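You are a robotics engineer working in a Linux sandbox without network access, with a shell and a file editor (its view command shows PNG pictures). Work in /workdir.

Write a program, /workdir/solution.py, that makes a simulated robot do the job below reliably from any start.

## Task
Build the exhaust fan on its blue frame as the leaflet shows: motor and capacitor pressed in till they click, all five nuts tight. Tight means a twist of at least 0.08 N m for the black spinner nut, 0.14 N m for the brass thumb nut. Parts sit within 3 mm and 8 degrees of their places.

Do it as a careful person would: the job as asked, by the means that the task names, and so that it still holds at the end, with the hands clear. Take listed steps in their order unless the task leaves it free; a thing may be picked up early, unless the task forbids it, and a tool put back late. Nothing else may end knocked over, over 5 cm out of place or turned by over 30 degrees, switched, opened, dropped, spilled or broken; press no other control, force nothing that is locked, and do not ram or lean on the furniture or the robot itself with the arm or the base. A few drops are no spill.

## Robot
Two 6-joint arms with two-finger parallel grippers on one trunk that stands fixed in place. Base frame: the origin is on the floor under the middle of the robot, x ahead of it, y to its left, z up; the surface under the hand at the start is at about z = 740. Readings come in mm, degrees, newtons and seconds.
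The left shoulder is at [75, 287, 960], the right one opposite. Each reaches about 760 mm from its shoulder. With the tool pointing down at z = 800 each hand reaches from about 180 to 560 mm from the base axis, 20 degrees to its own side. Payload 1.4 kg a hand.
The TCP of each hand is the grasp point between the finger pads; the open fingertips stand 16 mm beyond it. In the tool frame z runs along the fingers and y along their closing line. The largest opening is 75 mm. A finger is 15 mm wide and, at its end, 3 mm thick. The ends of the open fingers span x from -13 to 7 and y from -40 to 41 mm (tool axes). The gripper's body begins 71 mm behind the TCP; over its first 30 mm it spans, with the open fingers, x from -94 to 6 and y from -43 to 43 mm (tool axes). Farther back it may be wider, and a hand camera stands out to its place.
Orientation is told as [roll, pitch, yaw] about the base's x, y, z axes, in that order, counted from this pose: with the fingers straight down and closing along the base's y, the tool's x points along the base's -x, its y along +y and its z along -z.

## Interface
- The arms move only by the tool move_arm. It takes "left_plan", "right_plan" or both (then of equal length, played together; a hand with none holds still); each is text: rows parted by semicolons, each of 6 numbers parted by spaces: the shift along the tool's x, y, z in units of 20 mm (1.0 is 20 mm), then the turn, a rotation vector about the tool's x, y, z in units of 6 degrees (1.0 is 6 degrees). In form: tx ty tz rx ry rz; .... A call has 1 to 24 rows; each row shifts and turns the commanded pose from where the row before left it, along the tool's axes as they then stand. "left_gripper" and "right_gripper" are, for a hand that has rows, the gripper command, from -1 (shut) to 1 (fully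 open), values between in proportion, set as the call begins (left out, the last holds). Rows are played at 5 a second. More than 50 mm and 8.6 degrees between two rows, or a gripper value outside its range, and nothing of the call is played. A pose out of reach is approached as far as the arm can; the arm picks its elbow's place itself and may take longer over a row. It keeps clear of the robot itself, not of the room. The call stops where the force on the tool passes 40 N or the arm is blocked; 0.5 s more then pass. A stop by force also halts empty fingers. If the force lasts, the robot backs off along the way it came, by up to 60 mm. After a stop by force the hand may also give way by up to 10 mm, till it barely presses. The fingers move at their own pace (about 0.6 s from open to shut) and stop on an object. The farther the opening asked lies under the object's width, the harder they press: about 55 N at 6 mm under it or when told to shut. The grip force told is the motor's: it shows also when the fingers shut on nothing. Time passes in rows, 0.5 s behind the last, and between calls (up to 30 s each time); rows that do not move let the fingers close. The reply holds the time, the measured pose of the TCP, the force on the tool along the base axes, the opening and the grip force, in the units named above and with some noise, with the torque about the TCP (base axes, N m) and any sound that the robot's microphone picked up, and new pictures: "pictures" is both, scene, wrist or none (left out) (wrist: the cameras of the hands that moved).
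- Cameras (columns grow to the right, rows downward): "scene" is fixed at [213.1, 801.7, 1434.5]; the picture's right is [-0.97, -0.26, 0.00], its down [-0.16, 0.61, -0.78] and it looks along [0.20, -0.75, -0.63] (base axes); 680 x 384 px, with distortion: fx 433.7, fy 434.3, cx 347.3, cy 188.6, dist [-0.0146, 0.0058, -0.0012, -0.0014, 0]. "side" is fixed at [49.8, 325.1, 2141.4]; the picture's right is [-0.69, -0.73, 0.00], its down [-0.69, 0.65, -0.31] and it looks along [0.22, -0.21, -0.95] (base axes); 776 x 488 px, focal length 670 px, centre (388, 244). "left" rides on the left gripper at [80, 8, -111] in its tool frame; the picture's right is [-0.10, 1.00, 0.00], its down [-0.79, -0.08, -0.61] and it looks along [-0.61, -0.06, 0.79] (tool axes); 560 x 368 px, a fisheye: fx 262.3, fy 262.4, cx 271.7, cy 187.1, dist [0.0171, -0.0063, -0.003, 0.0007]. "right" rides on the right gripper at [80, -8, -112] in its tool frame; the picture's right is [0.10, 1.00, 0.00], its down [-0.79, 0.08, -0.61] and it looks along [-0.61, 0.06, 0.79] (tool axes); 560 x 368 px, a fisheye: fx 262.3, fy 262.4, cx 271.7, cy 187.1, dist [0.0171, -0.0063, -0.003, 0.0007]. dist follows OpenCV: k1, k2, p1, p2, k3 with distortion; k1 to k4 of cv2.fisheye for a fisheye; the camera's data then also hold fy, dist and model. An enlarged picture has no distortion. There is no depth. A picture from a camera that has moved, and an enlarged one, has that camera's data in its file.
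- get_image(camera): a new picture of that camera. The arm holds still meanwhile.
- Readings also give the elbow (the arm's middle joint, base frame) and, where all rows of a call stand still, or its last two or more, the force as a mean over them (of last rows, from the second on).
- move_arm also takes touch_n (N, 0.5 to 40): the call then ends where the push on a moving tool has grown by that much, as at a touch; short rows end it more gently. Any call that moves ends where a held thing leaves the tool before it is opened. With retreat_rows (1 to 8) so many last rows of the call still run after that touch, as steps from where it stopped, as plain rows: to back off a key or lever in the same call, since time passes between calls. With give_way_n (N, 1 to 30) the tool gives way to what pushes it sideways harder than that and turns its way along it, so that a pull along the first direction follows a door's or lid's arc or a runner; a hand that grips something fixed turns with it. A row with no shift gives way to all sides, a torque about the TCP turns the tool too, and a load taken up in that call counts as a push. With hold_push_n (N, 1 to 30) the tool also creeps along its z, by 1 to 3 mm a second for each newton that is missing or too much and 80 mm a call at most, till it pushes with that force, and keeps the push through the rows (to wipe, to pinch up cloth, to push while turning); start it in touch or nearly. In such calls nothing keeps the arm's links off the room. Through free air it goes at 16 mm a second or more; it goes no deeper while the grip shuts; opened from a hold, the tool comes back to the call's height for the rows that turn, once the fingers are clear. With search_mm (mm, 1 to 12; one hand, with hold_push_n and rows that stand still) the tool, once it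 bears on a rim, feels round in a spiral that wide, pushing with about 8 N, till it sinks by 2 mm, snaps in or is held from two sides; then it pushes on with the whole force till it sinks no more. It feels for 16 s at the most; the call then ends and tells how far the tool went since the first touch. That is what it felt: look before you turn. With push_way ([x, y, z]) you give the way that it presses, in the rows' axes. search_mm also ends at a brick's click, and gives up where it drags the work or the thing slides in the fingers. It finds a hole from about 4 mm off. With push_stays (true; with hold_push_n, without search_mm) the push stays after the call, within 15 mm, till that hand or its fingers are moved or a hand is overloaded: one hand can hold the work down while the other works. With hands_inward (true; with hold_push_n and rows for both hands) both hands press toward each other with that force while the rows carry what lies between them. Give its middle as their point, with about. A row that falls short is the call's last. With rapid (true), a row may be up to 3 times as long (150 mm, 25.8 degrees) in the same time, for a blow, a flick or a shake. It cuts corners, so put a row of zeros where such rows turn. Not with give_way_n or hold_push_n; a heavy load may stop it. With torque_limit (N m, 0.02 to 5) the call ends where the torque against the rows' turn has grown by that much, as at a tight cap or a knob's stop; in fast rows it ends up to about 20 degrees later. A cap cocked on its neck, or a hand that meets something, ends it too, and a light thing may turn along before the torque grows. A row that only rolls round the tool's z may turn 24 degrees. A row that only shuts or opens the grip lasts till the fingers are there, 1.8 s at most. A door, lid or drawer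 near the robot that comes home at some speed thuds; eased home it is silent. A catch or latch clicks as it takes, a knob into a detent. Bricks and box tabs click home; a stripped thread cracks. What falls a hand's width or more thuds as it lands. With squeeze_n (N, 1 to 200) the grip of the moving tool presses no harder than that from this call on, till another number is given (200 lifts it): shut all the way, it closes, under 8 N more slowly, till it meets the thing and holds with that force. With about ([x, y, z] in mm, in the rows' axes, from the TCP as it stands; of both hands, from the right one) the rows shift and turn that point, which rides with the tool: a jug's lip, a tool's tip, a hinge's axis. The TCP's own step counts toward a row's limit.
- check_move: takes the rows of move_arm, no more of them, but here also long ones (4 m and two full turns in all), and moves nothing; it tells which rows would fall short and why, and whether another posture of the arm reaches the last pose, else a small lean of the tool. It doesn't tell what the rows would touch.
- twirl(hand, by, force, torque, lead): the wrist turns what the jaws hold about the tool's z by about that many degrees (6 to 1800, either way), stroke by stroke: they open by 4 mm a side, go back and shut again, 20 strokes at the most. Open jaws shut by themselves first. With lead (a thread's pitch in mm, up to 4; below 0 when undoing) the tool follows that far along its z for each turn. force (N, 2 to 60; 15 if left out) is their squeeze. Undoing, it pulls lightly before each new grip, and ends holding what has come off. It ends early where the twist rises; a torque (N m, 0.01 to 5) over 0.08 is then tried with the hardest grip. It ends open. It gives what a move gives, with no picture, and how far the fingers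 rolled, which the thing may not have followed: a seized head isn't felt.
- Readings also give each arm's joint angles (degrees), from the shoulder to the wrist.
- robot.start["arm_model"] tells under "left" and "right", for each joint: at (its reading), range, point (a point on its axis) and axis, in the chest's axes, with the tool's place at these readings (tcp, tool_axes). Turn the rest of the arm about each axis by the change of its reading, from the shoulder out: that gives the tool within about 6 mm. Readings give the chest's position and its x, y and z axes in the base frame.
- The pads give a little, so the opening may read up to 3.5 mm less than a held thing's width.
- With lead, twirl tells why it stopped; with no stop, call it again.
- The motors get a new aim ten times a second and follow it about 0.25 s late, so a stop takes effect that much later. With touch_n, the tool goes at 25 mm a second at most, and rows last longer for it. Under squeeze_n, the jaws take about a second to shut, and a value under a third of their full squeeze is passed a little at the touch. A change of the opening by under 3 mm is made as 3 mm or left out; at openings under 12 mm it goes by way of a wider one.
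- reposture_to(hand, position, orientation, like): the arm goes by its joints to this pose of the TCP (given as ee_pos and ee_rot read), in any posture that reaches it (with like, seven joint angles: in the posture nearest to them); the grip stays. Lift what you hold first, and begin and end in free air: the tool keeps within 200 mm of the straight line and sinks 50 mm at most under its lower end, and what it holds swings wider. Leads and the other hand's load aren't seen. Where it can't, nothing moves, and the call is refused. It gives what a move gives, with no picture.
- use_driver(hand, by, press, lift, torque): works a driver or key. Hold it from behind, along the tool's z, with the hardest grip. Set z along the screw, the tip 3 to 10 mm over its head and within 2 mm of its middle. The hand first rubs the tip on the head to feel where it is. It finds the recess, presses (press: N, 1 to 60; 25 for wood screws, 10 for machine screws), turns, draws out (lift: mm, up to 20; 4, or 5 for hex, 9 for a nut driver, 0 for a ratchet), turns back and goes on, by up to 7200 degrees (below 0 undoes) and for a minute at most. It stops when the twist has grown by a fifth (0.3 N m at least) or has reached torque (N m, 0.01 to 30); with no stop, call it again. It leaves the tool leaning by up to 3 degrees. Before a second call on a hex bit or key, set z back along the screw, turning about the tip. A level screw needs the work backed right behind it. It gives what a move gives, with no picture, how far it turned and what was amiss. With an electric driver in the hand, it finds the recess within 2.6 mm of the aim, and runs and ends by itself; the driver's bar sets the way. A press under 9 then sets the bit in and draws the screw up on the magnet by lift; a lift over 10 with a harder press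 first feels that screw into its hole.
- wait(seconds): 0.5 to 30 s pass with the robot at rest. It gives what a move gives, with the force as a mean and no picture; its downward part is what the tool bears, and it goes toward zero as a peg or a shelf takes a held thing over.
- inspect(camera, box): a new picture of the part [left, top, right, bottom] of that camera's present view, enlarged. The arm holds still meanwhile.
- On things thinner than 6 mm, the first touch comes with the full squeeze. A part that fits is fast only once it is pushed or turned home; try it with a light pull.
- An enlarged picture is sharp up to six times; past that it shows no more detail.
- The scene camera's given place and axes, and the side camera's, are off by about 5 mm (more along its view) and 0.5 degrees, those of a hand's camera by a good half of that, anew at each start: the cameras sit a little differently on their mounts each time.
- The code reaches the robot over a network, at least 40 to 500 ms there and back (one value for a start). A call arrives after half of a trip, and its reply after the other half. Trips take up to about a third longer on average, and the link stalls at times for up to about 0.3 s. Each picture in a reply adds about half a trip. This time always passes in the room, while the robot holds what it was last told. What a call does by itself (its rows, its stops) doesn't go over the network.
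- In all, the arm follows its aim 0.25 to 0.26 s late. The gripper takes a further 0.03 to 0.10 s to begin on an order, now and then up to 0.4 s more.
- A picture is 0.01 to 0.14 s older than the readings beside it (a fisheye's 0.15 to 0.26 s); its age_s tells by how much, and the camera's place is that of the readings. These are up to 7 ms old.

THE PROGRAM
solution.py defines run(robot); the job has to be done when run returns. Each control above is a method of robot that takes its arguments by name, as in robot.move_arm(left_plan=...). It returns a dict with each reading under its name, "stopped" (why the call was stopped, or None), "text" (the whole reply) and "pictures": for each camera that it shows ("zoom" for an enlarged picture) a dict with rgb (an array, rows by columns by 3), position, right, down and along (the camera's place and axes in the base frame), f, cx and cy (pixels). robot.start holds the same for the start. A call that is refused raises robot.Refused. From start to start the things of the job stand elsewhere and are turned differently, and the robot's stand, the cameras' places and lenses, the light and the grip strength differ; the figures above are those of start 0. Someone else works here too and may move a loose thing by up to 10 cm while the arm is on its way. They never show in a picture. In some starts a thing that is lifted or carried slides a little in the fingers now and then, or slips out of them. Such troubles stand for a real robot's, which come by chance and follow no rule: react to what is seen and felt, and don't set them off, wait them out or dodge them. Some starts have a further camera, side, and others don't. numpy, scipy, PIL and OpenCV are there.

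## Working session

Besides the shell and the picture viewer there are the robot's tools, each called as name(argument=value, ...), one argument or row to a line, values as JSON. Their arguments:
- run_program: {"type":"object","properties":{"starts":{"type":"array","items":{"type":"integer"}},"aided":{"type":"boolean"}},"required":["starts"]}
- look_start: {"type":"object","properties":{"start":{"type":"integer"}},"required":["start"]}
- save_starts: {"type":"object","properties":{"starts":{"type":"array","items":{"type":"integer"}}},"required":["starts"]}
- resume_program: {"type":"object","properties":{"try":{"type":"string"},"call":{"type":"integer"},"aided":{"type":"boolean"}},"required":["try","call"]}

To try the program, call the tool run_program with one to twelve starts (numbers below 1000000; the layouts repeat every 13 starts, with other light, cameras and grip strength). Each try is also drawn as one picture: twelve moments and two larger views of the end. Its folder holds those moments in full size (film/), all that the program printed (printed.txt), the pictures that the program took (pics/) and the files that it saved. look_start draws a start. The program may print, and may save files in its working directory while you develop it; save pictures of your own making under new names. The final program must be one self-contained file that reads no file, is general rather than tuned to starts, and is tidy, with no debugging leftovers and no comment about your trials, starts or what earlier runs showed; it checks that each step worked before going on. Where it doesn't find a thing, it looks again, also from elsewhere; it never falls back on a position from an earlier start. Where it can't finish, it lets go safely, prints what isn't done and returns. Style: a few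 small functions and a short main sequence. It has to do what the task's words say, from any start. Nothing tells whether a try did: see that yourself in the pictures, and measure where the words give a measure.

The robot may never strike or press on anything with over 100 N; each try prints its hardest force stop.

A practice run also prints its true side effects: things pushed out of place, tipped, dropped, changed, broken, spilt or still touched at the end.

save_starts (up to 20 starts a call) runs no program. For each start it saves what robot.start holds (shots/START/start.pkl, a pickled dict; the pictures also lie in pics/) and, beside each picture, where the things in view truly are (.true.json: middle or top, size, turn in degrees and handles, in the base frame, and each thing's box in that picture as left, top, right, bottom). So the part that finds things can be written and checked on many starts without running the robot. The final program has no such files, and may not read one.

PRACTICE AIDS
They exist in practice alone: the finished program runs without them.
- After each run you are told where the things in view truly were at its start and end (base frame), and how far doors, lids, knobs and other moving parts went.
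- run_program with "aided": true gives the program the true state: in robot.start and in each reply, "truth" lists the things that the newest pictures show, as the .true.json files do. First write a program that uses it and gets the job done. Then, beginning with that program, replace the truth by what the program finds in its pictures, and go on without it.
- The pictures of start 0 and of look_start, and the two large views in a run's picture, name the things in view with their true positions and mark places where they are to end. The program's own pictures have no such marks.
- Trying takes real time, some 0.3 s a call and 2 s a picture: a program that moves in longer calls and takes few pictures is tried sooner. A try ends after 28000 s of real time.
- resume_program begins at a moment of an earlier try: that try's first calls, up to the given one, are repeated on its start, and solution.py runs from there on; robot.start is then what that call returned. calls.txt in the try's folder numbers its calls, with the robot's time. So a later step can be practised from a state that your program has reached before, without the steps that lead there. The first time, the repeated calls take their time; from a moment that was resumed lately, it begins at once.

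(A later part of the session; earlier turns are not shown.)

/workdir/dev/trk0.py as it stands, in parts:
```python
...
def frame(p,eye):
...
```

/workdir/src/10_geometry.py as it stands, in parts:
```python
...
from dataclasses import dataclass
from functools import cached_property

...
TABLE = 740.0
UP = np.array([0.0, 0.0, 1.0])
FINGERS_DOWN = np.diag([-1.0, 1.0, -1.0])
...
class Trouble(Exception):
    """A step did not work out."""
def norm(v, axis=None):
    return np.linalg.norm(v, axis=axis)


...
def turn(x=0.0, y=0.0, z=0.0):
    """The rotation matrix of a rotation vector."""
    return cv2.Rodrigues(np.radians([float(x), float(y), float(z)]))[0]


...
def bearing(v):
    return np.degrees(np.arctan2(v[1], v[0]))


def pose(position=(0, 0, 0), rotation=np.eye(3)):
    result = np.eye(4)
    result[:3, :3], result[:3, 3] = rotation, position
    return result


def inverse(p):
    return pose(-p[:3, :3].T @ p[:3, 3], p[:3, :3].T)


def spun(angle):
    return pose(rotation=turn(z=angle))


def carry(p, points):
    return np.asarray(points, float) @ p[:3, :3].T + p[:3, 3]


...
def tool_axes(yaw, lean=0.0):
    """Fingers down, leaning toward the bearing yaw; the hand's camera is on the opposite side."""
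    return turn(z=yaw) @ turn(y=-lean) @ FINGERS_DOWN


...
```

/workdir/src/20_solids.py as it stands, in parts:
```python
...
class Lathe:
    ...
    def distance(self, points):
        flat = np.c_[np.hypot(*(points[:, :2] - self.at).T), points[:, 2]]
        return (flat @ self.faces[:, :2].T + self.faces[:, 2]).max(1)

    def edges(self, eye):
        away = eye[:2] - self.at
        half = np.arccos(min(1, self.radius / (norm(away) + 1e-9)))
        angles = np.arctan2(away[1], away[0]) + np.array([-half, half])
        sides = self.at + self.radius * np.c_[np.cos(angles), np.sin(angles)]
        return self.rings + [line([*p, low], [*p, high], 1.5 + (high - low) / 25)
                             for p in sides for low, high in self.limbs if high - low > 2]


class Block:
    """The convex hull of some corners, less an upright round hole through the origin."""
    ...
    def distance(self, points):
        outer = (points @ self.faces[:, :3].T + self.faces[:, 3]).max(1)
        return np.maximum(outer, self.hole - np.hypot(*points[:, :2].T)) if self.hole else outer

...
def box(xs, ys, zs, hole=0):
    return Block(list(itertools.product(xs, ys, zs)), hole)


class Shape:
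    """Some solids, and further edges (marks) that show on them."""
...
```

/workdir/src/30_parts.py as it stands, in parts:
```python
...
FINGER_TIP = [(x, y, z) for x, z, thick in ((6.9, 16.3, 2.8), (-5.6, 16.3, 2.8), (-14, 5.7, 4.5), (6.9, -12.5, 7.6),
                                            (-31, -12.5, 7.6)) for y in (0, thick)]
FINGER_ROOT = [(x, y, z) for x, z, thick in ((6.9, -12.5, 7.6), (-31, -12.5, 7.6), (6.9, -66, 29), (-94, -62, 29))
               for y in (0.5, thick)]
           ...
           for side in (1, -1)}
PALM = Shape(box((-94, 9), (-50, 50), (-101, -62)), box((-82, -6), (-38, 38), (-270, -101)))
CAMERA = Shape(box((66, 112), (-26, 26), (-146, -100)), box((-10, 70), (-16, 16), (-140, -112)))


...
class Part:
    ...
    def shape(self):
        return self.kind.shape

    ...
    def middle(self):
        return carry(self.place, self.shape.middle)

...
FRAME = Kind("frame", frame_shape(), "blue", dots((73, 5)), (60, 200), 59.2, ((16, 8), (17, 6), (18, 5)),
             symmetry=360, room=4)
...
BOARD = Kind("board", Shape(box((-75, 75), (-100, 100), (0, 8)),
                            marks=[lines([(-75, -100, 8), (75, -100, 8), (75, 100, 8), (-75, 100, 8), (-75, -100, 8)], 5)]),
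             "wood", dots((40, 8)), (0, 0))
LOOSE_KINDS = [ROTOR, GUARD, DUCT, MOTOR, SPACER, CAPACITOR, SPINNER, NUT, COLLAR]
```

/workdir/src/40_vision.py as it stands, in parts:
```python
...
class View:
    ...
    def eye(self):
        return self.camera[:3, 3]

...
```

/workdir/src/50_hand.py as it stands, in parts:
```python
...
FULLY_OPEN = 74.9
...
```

View /workdir/start0/pics/000_scene.png

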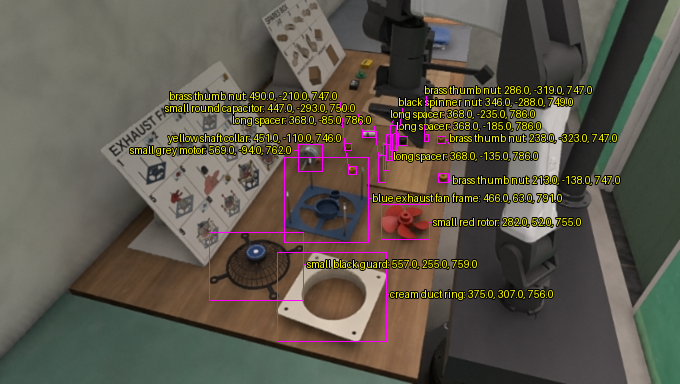

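```bash
cd /workdir && cat dev/layouts.py | head -40; python3 - <<'E'
import json
d=json.load(open('shots/0/pics/000_scene.true.json'))
print(type(d)); 
for t in (d if isinstance(d,list) else d['things'])[:20]: print(t)
E
ls v; cat runs/010_start4/dev.txt | cut -c1-400
```

```text
import json,glob,pickle,sys,numpy as np,cv2
sys.path.insert(0,'dev')
from base0 import *
def truth(s):
    T={}
    for f in glob.glob(f'shots/{s}/pics/*.true.json'):
        for t in json.load(open(f))['things']: T[(t['name'],tuple(t['centre']))]=t
    return list(T.values())
def pr(c,P):
    d=P-c['position']; x,y,z=d@c['right'],d@c['down'],d@c['along']
    if c.get('model')=='fisheye' or 'dist' not in c: return project(c,P)
    x=x/z;y=y/z; k=c['dist']; r2=x*x+y*y; s=1+k[0]*r2+k[1]*r2*r2
    return np.c_[c['cx']+c['f']*(x*s+2*k[2]*x*y+k[3]*(r2+2*x*x)),c['cy']+c.get('fy',c['f'])*(y*s+k[2]*(r2+2*y*y)+2*k[3]*x*y)]
if __name__=='__main__':
    S=2.; tiles=[]
    for s in range(13):
        st=pickle.load(open(f'shots/{s}/start.pkl','rb'))
        X,Y=np.meshgrid(np.arange(850,130,-S),np.arange(520,-480,-S),indexing='ij'); P=np.c_[X.ravel(),Y.ravel(),X.ravel()*0+740]
        c=st['pictures'].get('side',st['pictures']['scene']) if len(sys.argv)<2 else st['pictures'][sys.argv[1]]
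        uv=pr(c,P).astype(np.float32).reshape(*X.shape,2); im=cv2.remap(c['rgb'],uv[...,0],uv[...,1],1)[...,::-1].copy()
        px=lambda p:(int((520-p[1])/S),int((850-p[0])/S))
        for t in truth(s):
            n=t['name']; p=np.array(t['centre']); a=t['size']
            col=(0,255,255) if 'nut' in n and 'brass' in n else (0,255,0)
            if max(a[:2])>120 or 'motor' in n or 'capac' in n:
                R=Rz(t['yaw'])[:2,:2]; h=np.array(a[:2])/2
                if 'motor' in n or 'capac' in n: cv2.putText(im,n.split()[-1][0].upper(),px(p),0,.5,(255,0,255),2); continue
                cv2.polylines(im,[np.array([px(p[:2]+R@(h*k)) for k in([1,1],[1,-1],[-1,-1],[-1,1])])],True,col)
            else: cv2.circle(im,px(p),int(a[0]/2/S),col)
        for y in(300,-300): cv2.circle(im,px((60,y)),int(460/S),(255,255,255))
        cv2.putText(im,str(s),(5,20),0,.7,(0,255,255),2); tiles.append(im)
    tiles+=[tiles[0]*0]*3
    cv2.imwrite('v/m.png',np.vstack([np.hstack(tiles[i:i+4]) for i in range(0,16,4)]))
<class 'dict'>
{'name': 'blue exhaust fan frame', 'centre': [466.0, 63.0, 791.0], 'size': [160.0, 160.0, 101.0], 'yaw': -93.0, 'tilt': 0, 'foot_top_z': [740.0, 841.0], 'box': [284, 157, 368, 242]}
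{'name': 'yellow shaft collar', 'centre': [451.0, -110.0, 746.0], 'size': [17.0, 17.0, 12.0], 'yaw': -125.0, 'tilt': 0, 'foot_top_z': [740.0, 752.0], 'box': [348, 166, 356, 174]}
{'name': 'small red rotor', 'centre': [282.0, 52.0, 755.0], 'size': [109.0, 109.0, 30.0], 'yaw': -121.0, 'tilt': 0, 'foot_top_z': [740.0, 770.0], 'box': [381, 204, 429, 239]}
{'name': 'cream duct ring', 'centre': [375.0, 307.0, 756.0], 'size': [160.0, 160.0, 33.0], 'yaw': -96.0, 'tilt': 0, 'foot_top_z': [740.0, 773.0], 'box': [277, 252, 386, 341]}
{'name': 'small black guard', 'centre': [557.0, 255.0, 759.0], 'size': [150.0, 150.0, 39.0], 'yaw': 178.0, 'tilt': 0, 'foot_top_z': [740.0, 779.0], 'box': [209, 232, 303, 300]}
{'name': 'long spacer', 'centre': [368.0, -85.0, 786.0], 'size': [13.0, 13.0, 76.0], 'yaw': 90.0, 'tilt': 0, 'foot_top_z': [748.0, 824.0], 'box': [378, 155, 385, 182]}
{'name': 'long spacer', 'centre': [368.0, -135.0, 786.0], 'size': [13.0, 13.0, 76.0], 'yaw': 90.0, 'tilt': 0, 'foot_top_z': [748.0, 824.0], 'box': [383, 144, 389, 170]}
{'name': 'long spacer', 'centre': [368.0, -185.0, 786.0], 'size': [13.0, 13.0, 76.0], 'yaw': 90.0, 'tilt': 0, 'foot_top_z': [748.0, 824.0], 'box': [386, 134, 392, 160]}
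{'name': 'long spacer', 'centre': [368.0, -235.0, 786.0], 'size': [13.0, 13.0, 76.0], 'yaw': 90.0, 'tilt': 0, 'foot_top_z': [748.0, 824.0], 'box': [390, 125, 396, 150]}
{'name': 'small grey motor', 'centre': [569.0, -94.0, 762.0], 'size': [50.0, 60.0, 92.0], 'yaw': -175.0, 'tilt': 90, 'foot_top_z': [724.0, 799.0], 'box': [298, 144, 322, 171]}
{'name': 'small round capacitor', 'centre': [447.0, -293.0, 750.0], 'size': [20.0, 20.0, 40.0], 'yaw': -71.0, 'tilt': 90, 'foot_top_z': [740.0, 760.0], 'box': [362, 131, 376, 137]}
{'name': 'black spinner nut', 'centre': [346.0, -288.0, 749.0], 'size': [26.0, 26.0, 18.0], 'yaw': -7.0, 'tilt': 0, 'foot_top_z': [740.0, 758.0], 'box': [398, 136, 407, 145]}
{'name': 'brass thumb nut', 'centre': [238.0, -323.0, 747.0], 'size': [22.0, 22.0, 15.0], 'yaw': 77.0, 'tilt': 0, 'foot_top_z': [740.0, 755.0], 'box': [437, 136, 445, 143]}
{'name': 'brass thumb nut', 'centre': [490.0, -210.0, 747.0], 'size': [22.0, 22.0, 15.0], 'yaw': 107.0, 'tilt': 0, 'foot_top_z': [740.0, 755.0], 'box': [344, 143, 351, 150]}
{'name': 'brass thumb nut', 'centre': [286.0, -319.0, 747.0], 'size': [22.0, 22.0, 15.0], 'yaw': -39.0, 'tilt': 0, 'foot_top_z': [740.0, 755.0], 'box': [424, 134, 428, 141]}
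{'name': 'brass thumb nut', 'centre': [213.0, -138.0, 747.0], 'size': [22.0, 22.0, 15.0], 'yaw': -171.0, 'tilt': 0, 'foot_top_z': [740.0, 755.0], 'box': [438, 173, 448, 182]}
cal.pkl
dim_cap.pkl
dim_collar.pkl
dim_duct.pkl
dim_guard.pkl
dim_motor.pkl
dim_nut.pkl
dim_rotor.pkl
dim_spacer.pkl
dim_spinner.pkl
m.png
m2.png
sc1.png
sc2.png
sd1.png
sd2.png
  70.4 #46 mounts [  79.69    8.56 -114.54] [  80.04   -6.53 -112.2 ] [ 1.4   1.34 -1.07  4.31  0.74  1.4   0.71  0.04  0.11  0.19  0.08  0.12] [ 0.7  -0.01  0.23  0.    0.97 -1.04 -0.71 -0.04 -0.54 -0.03 -0.07 -0.04] [515.58 -26.61 740.  ] -90.36 [{'name': 'blue exhaust fan frame', 'centre': [521.0, -34.0, 791.0], 'size': [160.0, 160.0, 101.0], 'yaw': -91.0, 'tilt': 0, 'foot_top_z': [740.0, 841.0
  93.5 #65 the right camera has no view of [ 265. -224.  746.]
 191.5 #134 the right camera has no view of [ 285. -176.  751.]
 232.8 #162 END pics 58 real 184 cpu 10
```

```bash
cd /workdir && python3 dev/layouts.py && python3 -c "
import cv2
im=cv2.imread('v/m.png'); print(im.shape); cv2.imwrite('v/m.png',cv2.resize(im[:360*4],None,fx=.8,fy=.8,interpolation=cv2.INTER_AREA))"
```

```text
(1440, 2000, 3)
```

View /workdir/v/m.png

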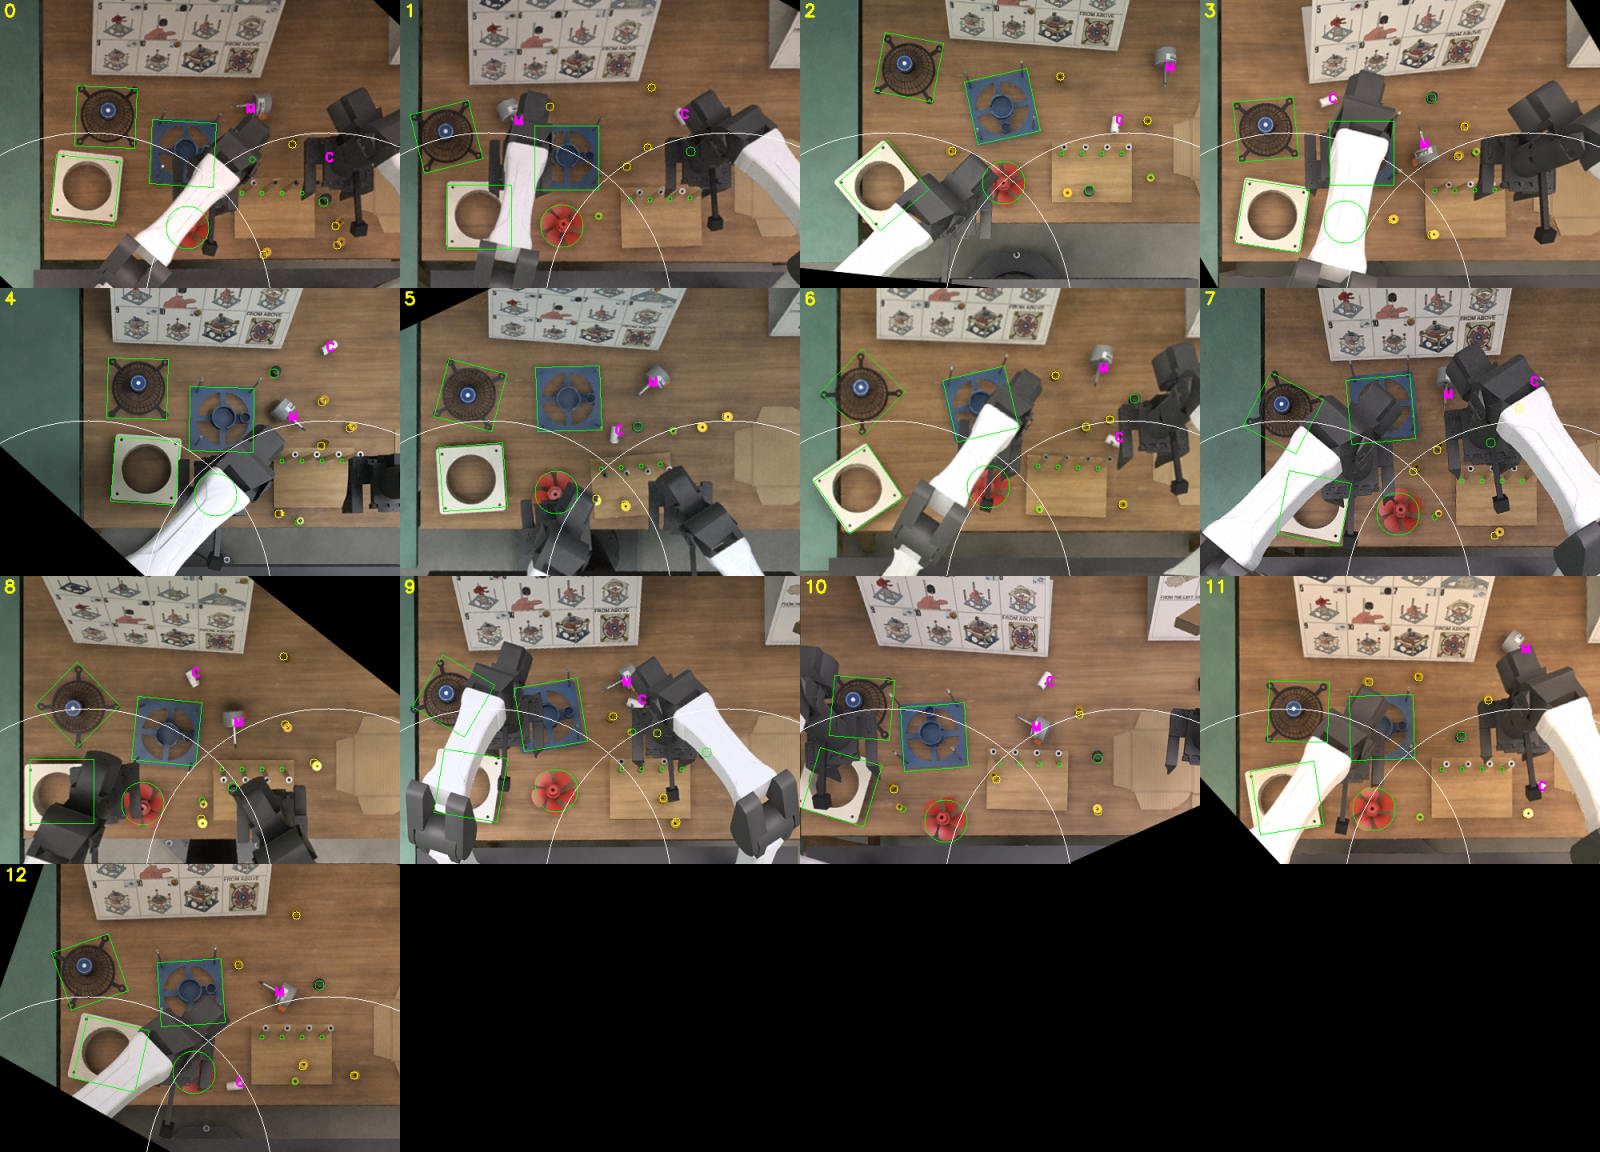

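```bash
cd /workdir && python3 -c "
import numpy, cv2, scipy, sys; print(numpy.__version__, cv2.__version__, scipy.__version__, sys.version)
import pickle
L=pickle.load(open('runs/010_start4/log.pkl','rb'))
print(L[5][0], L[5][1]); print({k:v for k,v in L[5][2].items() if k not in('truth','text')}); 
z=[l for l in L if l[0]=='inspect'][3]; print(z[1], z[3]); print(z[2]['text'][:300])
V=pickle.load(open('runs/010_start4/views.pkl','rb')); print(V[0]['pic']['rgb'].shape)
print(pickle.load(open('shots/0/start.pkl','rb'))['arm_model']['left'])
"; tail -5 runs/010_start4/calls.txt | cut -c1-200
```

```text
2.3.5 4.12.0 1.16.1 3.13.15 (main, Aug  5 2026, 12:25:43) [GCC 15.3.0]
inspect {'camera': 'left', 'box': [127, 69, 310, 251]}
{'stopped': None, '2.61 times; it has an f, cx and cy of its own': ''}
{'camera': 'left', 'box': [166, 0, 373, 206]} {'zoom': {'position': array([ 357.1,   89.9, 1057.5]), 'right': array([0.6765, 0.736 , 0.0255]), 'down': array([ 0.3805, -0.3791,  0.8435]), 'along': array([ 0.6304, -0.5609, -0.5366]), 'f': 552.2, 'cx': 286.6, 'cy': 512.6, 'age_s': 0.188}}
2.11 times; it has an f, cx and cy of its own
(560, 560, 3)
{'at': [41.34, 12.08, 0.0, 82.21, 85.2, 90.24, 40.86], 'range': [[-148.0, 173.0], [-88.0, 118.0], [0.0, 0.0], [2.0, 175.0], [-88.0, 88.0], [2.0, 178.0], [-118.0, 118.0]], 'point': [[60.0, 300.0, -40.9], [75.0, 286.8, 0.0], [75.0, 286.8, 0.0], [116.5, 250.3, 258.2], [303.3, 85.9, 299.7], [333.4, 59.4, 226.0], [304.1, 85.4, 190.4]], 'axis': [[0.0, 0.0, -1.0], [0.6606, 0.7508, 0.0], [0.0, 0.0, 0.0], [0.6606, 0.7508, 0.0], [0.6606, 0.7508, 0.0], [0.7507, -0.6605, 0.0089], [-0.0095, 0.0027, 1.0]], 'slides': [False, False, False, False, False, False, False], 'tcp': [261.3, 85.4, 59.0], 'tool_axes': [[-0.9999, 0.0085, -0.0095], [0.0085, 1.0, -0.0026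], [0.0095, -0.0027, -1.0]]}
158 228.2 s move_arm
159 228.5 s inspect
160 231.8 s move_arm
161 232.8 s move_arm
162 233.2 s inspect
```

```bash
cd /workdir && ls src exp && python3 - <<'E'
import re
p='src/20_solids.py'; s=open(p).read()
s=s.replace('''    def edges(self, eye):
        return np.vstack(self.marks + [edge for solid in self.solids for edge in solid.edges(eye)])
''','''    def skin(self, step):
        """Points all over its surface, about a step apart."""
        axes = [np.linspace(a, b, int((b - a) / step) + 2) for a, b in zip(self.points.min(0), self.points.max(0))]
        grid = np.stack(np.meshgrid(*axes), -1).reshape(-1, 3)
        depth = self.distance(grid)
        return grid[(depth < 0.3 * step) & (depth > -0.9 * step)]

    @cached_property
    def fine_points(self):
        return self.skin(1.8)

    def edges(self, eye):
        return np.vstack(self.marks + [edge for solid in self.solids for edge in solid.edges(eye)])
''')
open(p,'w').write(s)
p='src/30_parts.py'; s=open(p).read()
s=s.replace('''FINGER_ROOT = [(x, y, z) for x, z, thick in ((6.9, -12.5, 7.6), (-31, -12.5, 7.6), (6.9, -66, 29), (-94, -62, 29))''','''FINGER_ROOT = [(x, y, z) for x, z, thick in ((6.9, -12.5, 7.6), (-31, -12.5, 7.6), (6.9, -66, 29), (-94, -66, 29))''')
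s=s.replace('''PALM = Shape(box((-94, 9), (-50, 50), (-101, -62)), box((-82, -6), (-38, 38), (-270, -101)))
CAMERA = Shape(box((66, 112), (-26, 26), (-146, -100)), box((-10, 70), (-16, 16), (-140, -112)))
''','''PALM = Shape(box((-94, 9), (-50, 50), (-101, -66)), box((-82, -6), (-38, 38), (-270, -101)))
CAMERA = Shape(Block(carry(pose((80, 0, -111), turn(y=-37.5)), box((-20, 20), (-30, 30), (-30, 2)).corners)),
               box((-10, 70), (-16, 16), (-150, -120)))
''')
open(p,'w').write(s)
E
cat > src/75_bench.py <<'E'


# ---------------------------------------------------------------- what stands on the table

CELL, CORNER, CELLS = 2.0, np.array([0.0, -700.0]), (450, 700)
MARGINS = (1, 3, 5, 10)  # in cells


def cells_of(points):
    cells = np.clip(((points[..., :2] - CORNER) / CELL).round().astype(int), 0, np.array(CELLS) - 1)
    return cells[..., 0], cells[..., 1]


def disc(radius):
    return cv2.getStructuringElement(cv2.MORPH_ELLIPSE, (2 * int(radius) + 1,) * 2)


GROUND = np.stack([*(np.indices(CELLS) * CELL + CORNER[:, None, None]), np.full(CELLS, TABLE)], -1)


class Bench:
    """The hands, the frame, the board and the parts, as last seen."""

    def __init__(self, hands, frame):
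        self.hands, self.frame, self.board, self.parts = hands, Part(FRAME, frame), None, []
        self.bare = np.zeros(CELLS, bool)  # where the table's top has been seen

    @property
    def things(self):
        return [self.frame] + self.parts + ([self.board] if self.board else [])

    @property
    def built(self):
        return [part for part in self.parts if part.seat is not None]

    def loose(self, kind):
        return [part for part in self.parts if part.kind is kind and part.seat is None]

    def move_frame(self, place):
        self.frame.place = place
        for part in self.built:
            part.place = place @ part.seat

    def heights(self, *without):
        """A map of how high the things stand."""
        heights = np.where(norm(GROUND[..., :2], 2) < 120, TABLE + 500, TABLE).astype(np.float32)
        for thing in self.things:
            if thing not in without and thing.held is None:
                points = carry(thing.place, thing.shape.fine_points).astype(np.float32)
                np.maximum.at(heights, cells_of(points), points[:, 2])
        return heights

    def reliefs(self, *without):
        """The map of heights, with the things grown by each of the margins."""
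        heights = self.heights(*without)
        return [cv2.dilate(heights, disc(margin)) for margin in MARGINS]

    def floor(self, point):
        on_board = self.board and BOARD.shape.distance(carry(inverse(self.board.place), [[*point[:2], TABLE + 4]]))[0] < 0
        return TABLE + (8 if on_board else 0)

    def blockers(self, *without):
        return [(thing.shape, thing.place) for thing in self.things
                if thing not in without and thing.held is None and thing.kind is not BOARD]

    def room(self, *without):
        """A map of how far it is to the nearest thing, step or edge."""
        heights = self.heights(*without)
        known = self.bare | (heights > TABLE)
        free = [known & (abs(heights - level) < 1) for level in (TABLE, TABLE + 8)]
        return sum(cv2.distanceTransform(area.astype(np.uint8), cv2.DIST_L2, 5) for area in free) * CELL
E
cat > src/78_plan.py <<'E'


# ---------------------------------------------------------------- choosing grips and routes

FINGERTIP = 16.3
SPINS = np.arange(0, 360, 10)
NEVER = 1e6


@dataclass
class Grips:
    """Ways to hold a kind of part: one row for each style, one column for each spin about the part's axis."""
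    tools: np.ndarray  # the tool's poses in the part's axes
    widths: np.ndarray
    leans: np.ndarray  # of the fingers from the part's axis
    costs: np.ndarray


@dataclass
class Plan:
    hand: Hand
    part: Part
    grip: np.ndarray  # the tool's pose in the part's axes
    width: float
    goal: np.ndarray  # where the part is to go
    final: bool

    @property
    def opening(self):
        return opening_for(self.part.kind, self.width)


def opening_for(kind, width):
    return min(FULLY_OPEN, width + 2 * kind.room)


@cache
def finger_points(opening):
    tip, root = (Shape(Block(piece)) for piece in (FINGER_TIP, FINGER_ROOT))
    points = np.vstack([tip.points, root.points[::3]]) + [0, opening / 2, 0]
    return np.vstack([points, points * [1, -1, 1]])


BODY_POINTS = np.vstack([point for shape in (PALM, CAMERA) for point in (shape.skin(19), shape.points[::40])])


def spread(tools, points):
    """The points of a hand at each of a stack of tool poses."""
    return points @ tools[:, :3, :3].transpose(0, 2, 1) + tools[:, None, :3, 3]


@cache
def grips_for(kind):
    def pinch(z, overreach, axes):
        return pose((0, kind.pinch_aside, z), axes) @ pose((0, 0, overreach - FINGERTIP))

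    most = 150 if len(kind.tilts) > 1 else 50
    styles = [(pinch(z, overreach, tool_axes(0, lean)), kind.width, lean, rank + abs(lean) / 25)
              for rank, (z, overreach) in enumerate(kind.pinches) for lean in range(-most, most + 1, 5)]
    length = 2 * kind.shape.middle[2]
    if 90 in kind.tilts and length < 60:
        styles += [(pinch(length / 2, 5, turn(x=way) @ FINGERS_DOWN), length, 90, 6) for way in (90, -90)]
    tools = np.array([[spun(spin) @ style[0] for spin in SPINS] for style in styles])
    widths, leans, costs = (np.array(column, float) for column in list(zip(*styles))[1:])
    costs = np.repeat(costs[:, None], len(SPINS), 1)
    period = kind.symmetry // 10 or 1
    for row, width in enumerate(widths):
        fingers = finger_points(opening_for(kind, width))
        gaps = [kind.shape.distance(spread(tools[row, :period], points).reshape(-1, 3)).reshape(period, -1).min(1)
                for points in (fingers[fingers[:, 2] > -5], fingers[fingers[:, 2] <= -5], BODY_POINTS)]
        clear = (gaps[0] > 1) & (gaps[1] > 3) & (gaps[2] > 9)
        costs[row] += np.tile(np.where(clear, 0, NEVER), len(SPINS) // period)
    if kind.pinch_aside:
        costs[:, SPINS % 90 != 0] = NEVER
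    return Grips(tools, widths, leans, costs)


def grip_costs(hand, kind, place, reliefs, rise=40):
    """What each grip costs for a part at a place, when the hand comes down from the given rise."""
    grips = grips_for(kind)
    tools = place @ grips.tools
    rows, columns = np.nonzero((grips.costs < NEVER) & (tools[..., 2, 2] < -0.52) & (abs(tools[..., 2, 1]) < 0.1))
    tools = tools[rows, columns]
    slack = np.minimum(hand.slack(tools), hand.slack(pose(rise * UP) @ tools))
    costs = np.full(grips.costs.shape, NEVER)
    for width in set(grips.widths):
        chosen = (slack > 4) & (grips.widths[rows] == width)
        fingers, body = (spread(tools[chosen], points) for points in (finger_points(opening_for(kind, width)), BODY_POINTS))
        at_fingers, at_body = cells_of(fingers), cells_of(body)
        tight = [(fingers[..., 2] - relief[at_fingers]).min(1) < 1.4 for relief in reliefs]
        tight += [(body[..., 2] - relief[at_body]).min(1) < gap for relief, gap in zip(reliefs[2:], (3, 12))]
        costs[rows[chosen], columns[chosen]] = np.dot([NEVER, 6, 2, 0.7, NEVER, 3], tight) + np.maximum(
            30 - slack[chosen], 0) ** 2 / 100
    return costs + grips.costs


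def lying(place):
    """The rotation of a part laid down with its top toward x."""
    over = place[:3, :3] if abs(place[2, 2]) < 0.7 else turn(y=90)
    return turn(z=-bearing(over[:, 2])) @ over


def resting(kind, spot, rotation):
    return pose(spot - UP * (kind.shape.points @ rotation[2]).min(), rotation) @ pose(-kind.shape.middle * [0, 0, rotation[2, 2] < 0.7])


def free_spots(bench, part, keep_clear):
    """Some places, well apart, where the part could be set down."""
    room = np.where(keep_clear(GROUND), 0, bench.room(part))
    room = np.minimum(room - part.shape.reach, cv2.distanceTransform((room > 0).astype(np.uint8), cv2.DIST_L2, 5) * CELL
                      - part.shape.reach)
    room[(abs(GROUND[..., 1]) > 330) | (GROUND[..., 0] > 600)] = 0
    spots = []
    for x, y in itertools.product((280, 400, 500), (-240, -120, 0, 120, 240)):
        scores = np.minimum(room, 35) - 0.2 * norm(GROUND[..., :2] - (x, y), 2) - NEVER * (room < 8)
        spot = GROUND.reshape(-1, 3)[scores.argmax()].copy()
        if scores.max() > -NEVER / 2 and all(norm(spot[:2] - other[:2]) > 60 for other in spots):
            spots.append(np.r_[spot[:2], bench.floor(spot)])
    return spots


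def cheapest(starts, ends, symmetry):
    """The best grip for going from one table of costs to another: its cost, hand, style, spin and further spin."""
    shifts = range(0, len(SPINS), symmetry // 10 or 1)
    total = starts + np.min([np.roll(ends, -shift, -1) for shift in shifts], 0)
    hand, style, spin = np.unravel_index(total.argmin(), total.shape)
    shift = min(shifts, key=lambda shift: ends[hand, style, (spin + shift) % len(SPINS)])
    return total.min(), hand, style, spin, shift


def plan_move(bench, part, goals, symmetry, rise=40, straight=False, keep_clear=lambda points: points[..., 0] < 0):
    """The first move of the best route that takes the part to one of the goals, by way of free spots if need be.
    With straight, it has to arrive with the fingers along its axis."""
    kind, reliefs, grips = part.kind, bench.reliefs(part), grips_for(part.kind)

    def costs_at(place, rise=40):
        return np.array([grip_costs(hand, kind, place, reliefs, rise) for hand in bench.hands])

    def options(start, targets):
        for place, ends, freedom, rest in targets:
            cost, *choice = cheapest(start, ends, freedom)
            yield cost + rest, place, rest == 0, choice

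    def best(start, targets):
        return min(options(start, targets), key=lambda option: option[0])

    penalty = NEVER * (grips.leans != 0)[:, None] if straight else 0
    targets = [(goal, costs_at(goal, rise) + penalty, symmetry, 0) for goal in goals]
    here = costs_at(part.place)
    if best(here, targets)[0] > 12:
        spots = free_spots(bench, part, keep_clear)
        stages = [[resting(kind, spot, np.eye(3)) for spot in spots]]
        if part.tilt > 20:
            stages.append([resting(kind, spot, turn(z=yaw) @ lying(part.place)) for spot in spots for yaw in range(0, 360, 30)])
        for stage in stages:
            tables = [(place, costs_at(place)) for place in stage]
            onward = [(place, table, 0, 8 + best(table, targets)[0]) for place, table in tables]
            targets += sorted(onward, key=lambda target: target[3])[:16]
    cost, place, final, (hand, style, spin, shift) = best(here, targets)
    if cost >= NEVER:
        raise Trouble("no grip takes the %s to its place" % kind.name)
    return Plan(bench.hands[hand], part, grips.tools[style, spin], grips.widths[style], place @ spun(SPINS[shift]), final)
E
sed -i 's/from functools import cached_property/from functools import cache, cached_property/' src/10_geometry.py
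python3 - <<'E'
import sys,time; sys.path.insert(0,'/workdir/dev')
from lib import *
print(len(BODY_POINTS),len(finger_points(30.)))
for k in [FRAME]+LOOSE_KINDS:
    t=time.time(); g=grips_for(k); ok=(g.costs<NEVER).any(1); n=len(k.shape.fine_points)
    print(k.name,g.costs.shape,'%.1fs'%(time.time()-t),n,[ (g.leans[r][ok[r]].min(),g.leans[r][ok[r]].max(),int(ok[r].sum())) if ok[r].any() else None for r in np.array_split(np.arange(len(ok)-(2 if g.leans[-1]==90 else 0)),len(k.pinches))],ok[-2:])
E
```

```text
exp:
e1.py
e2.py

src:
10_geometry.py
20_solids.py
30_parts.py
40_vision.py
45_recognise.py
50_hand.py
60_travel.py
70_calibrate.py
447 334
frame (63, 36) 2.1s 21692 [(np.float64(-40.0), np.float64(40.0), 12), (np.float64(-40.0), np.float64(45.0), 14), (np.float64(-40.0), np.float64(45.0), 14)] [ True False]
rotor (183, 36) 0.2s 12313 [(np.float64(-15.0), np.float64(10.0), 6), (np.float64(-45.0), np.float64(85.0), 27), (np.float64(-50.0), np.float64(90.0), 29)] [False False]
guard (63, 36) 0.4s 12760 [(np.float64(-50.0), np.float64(30.0), 17), (np.float64(-50.0), np.float64(50.0), 21), (np.float64(-50.0), np.float64(50.0), 21)] [ True  True]
duct (21, 36) 0.1s 21032 [(np.float64(-25.0), np.float64(50.0), 16)] [ True  True]
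motor (122, 36) 1.7s 4135 [(np.float64(-60.0), np.float64(105.0), 34), (np.float64(-75.0), np.float64(120.0), 40)] [False False]
spacer (122, 36) 0.1s 2100 [(np.float64(-150.0), np.float64(150.0), 61), (np.float64(-150.0), np.float64(150.0), 61)] [ True  True]
capacitor (124, 36) 0.1s 1334 [(np.float64(-150.0), np.float64(150.0), 61), (np.float64(-150.0), np.float64(150.0), 61)] [ True  True]
spinner nut (124, 36) 0.1s 1076 [(np.float64(-150.0), np.float64(150.0), 61), (np.float64(-150.0), np.float64(150.0), 61)] [ True  True]
thumb nut (185, 36) 0.1s 656 [(np.float64(-150.0), np.float64(150.0), 61), (np.float64(-150.0), np.float64(150.0), 61), (np.float64(-150.0), np.float64(150.0), 61)] [ True  True]
collar (185, 36) 0.1s 524 [(np.float64(-150.0), np.float64(150.0), 61), (np.float64(-150.0), np.float64(150.0), 61), (np.float64(-150.0), np.float64(150.0), 61)] [ True  True]
```

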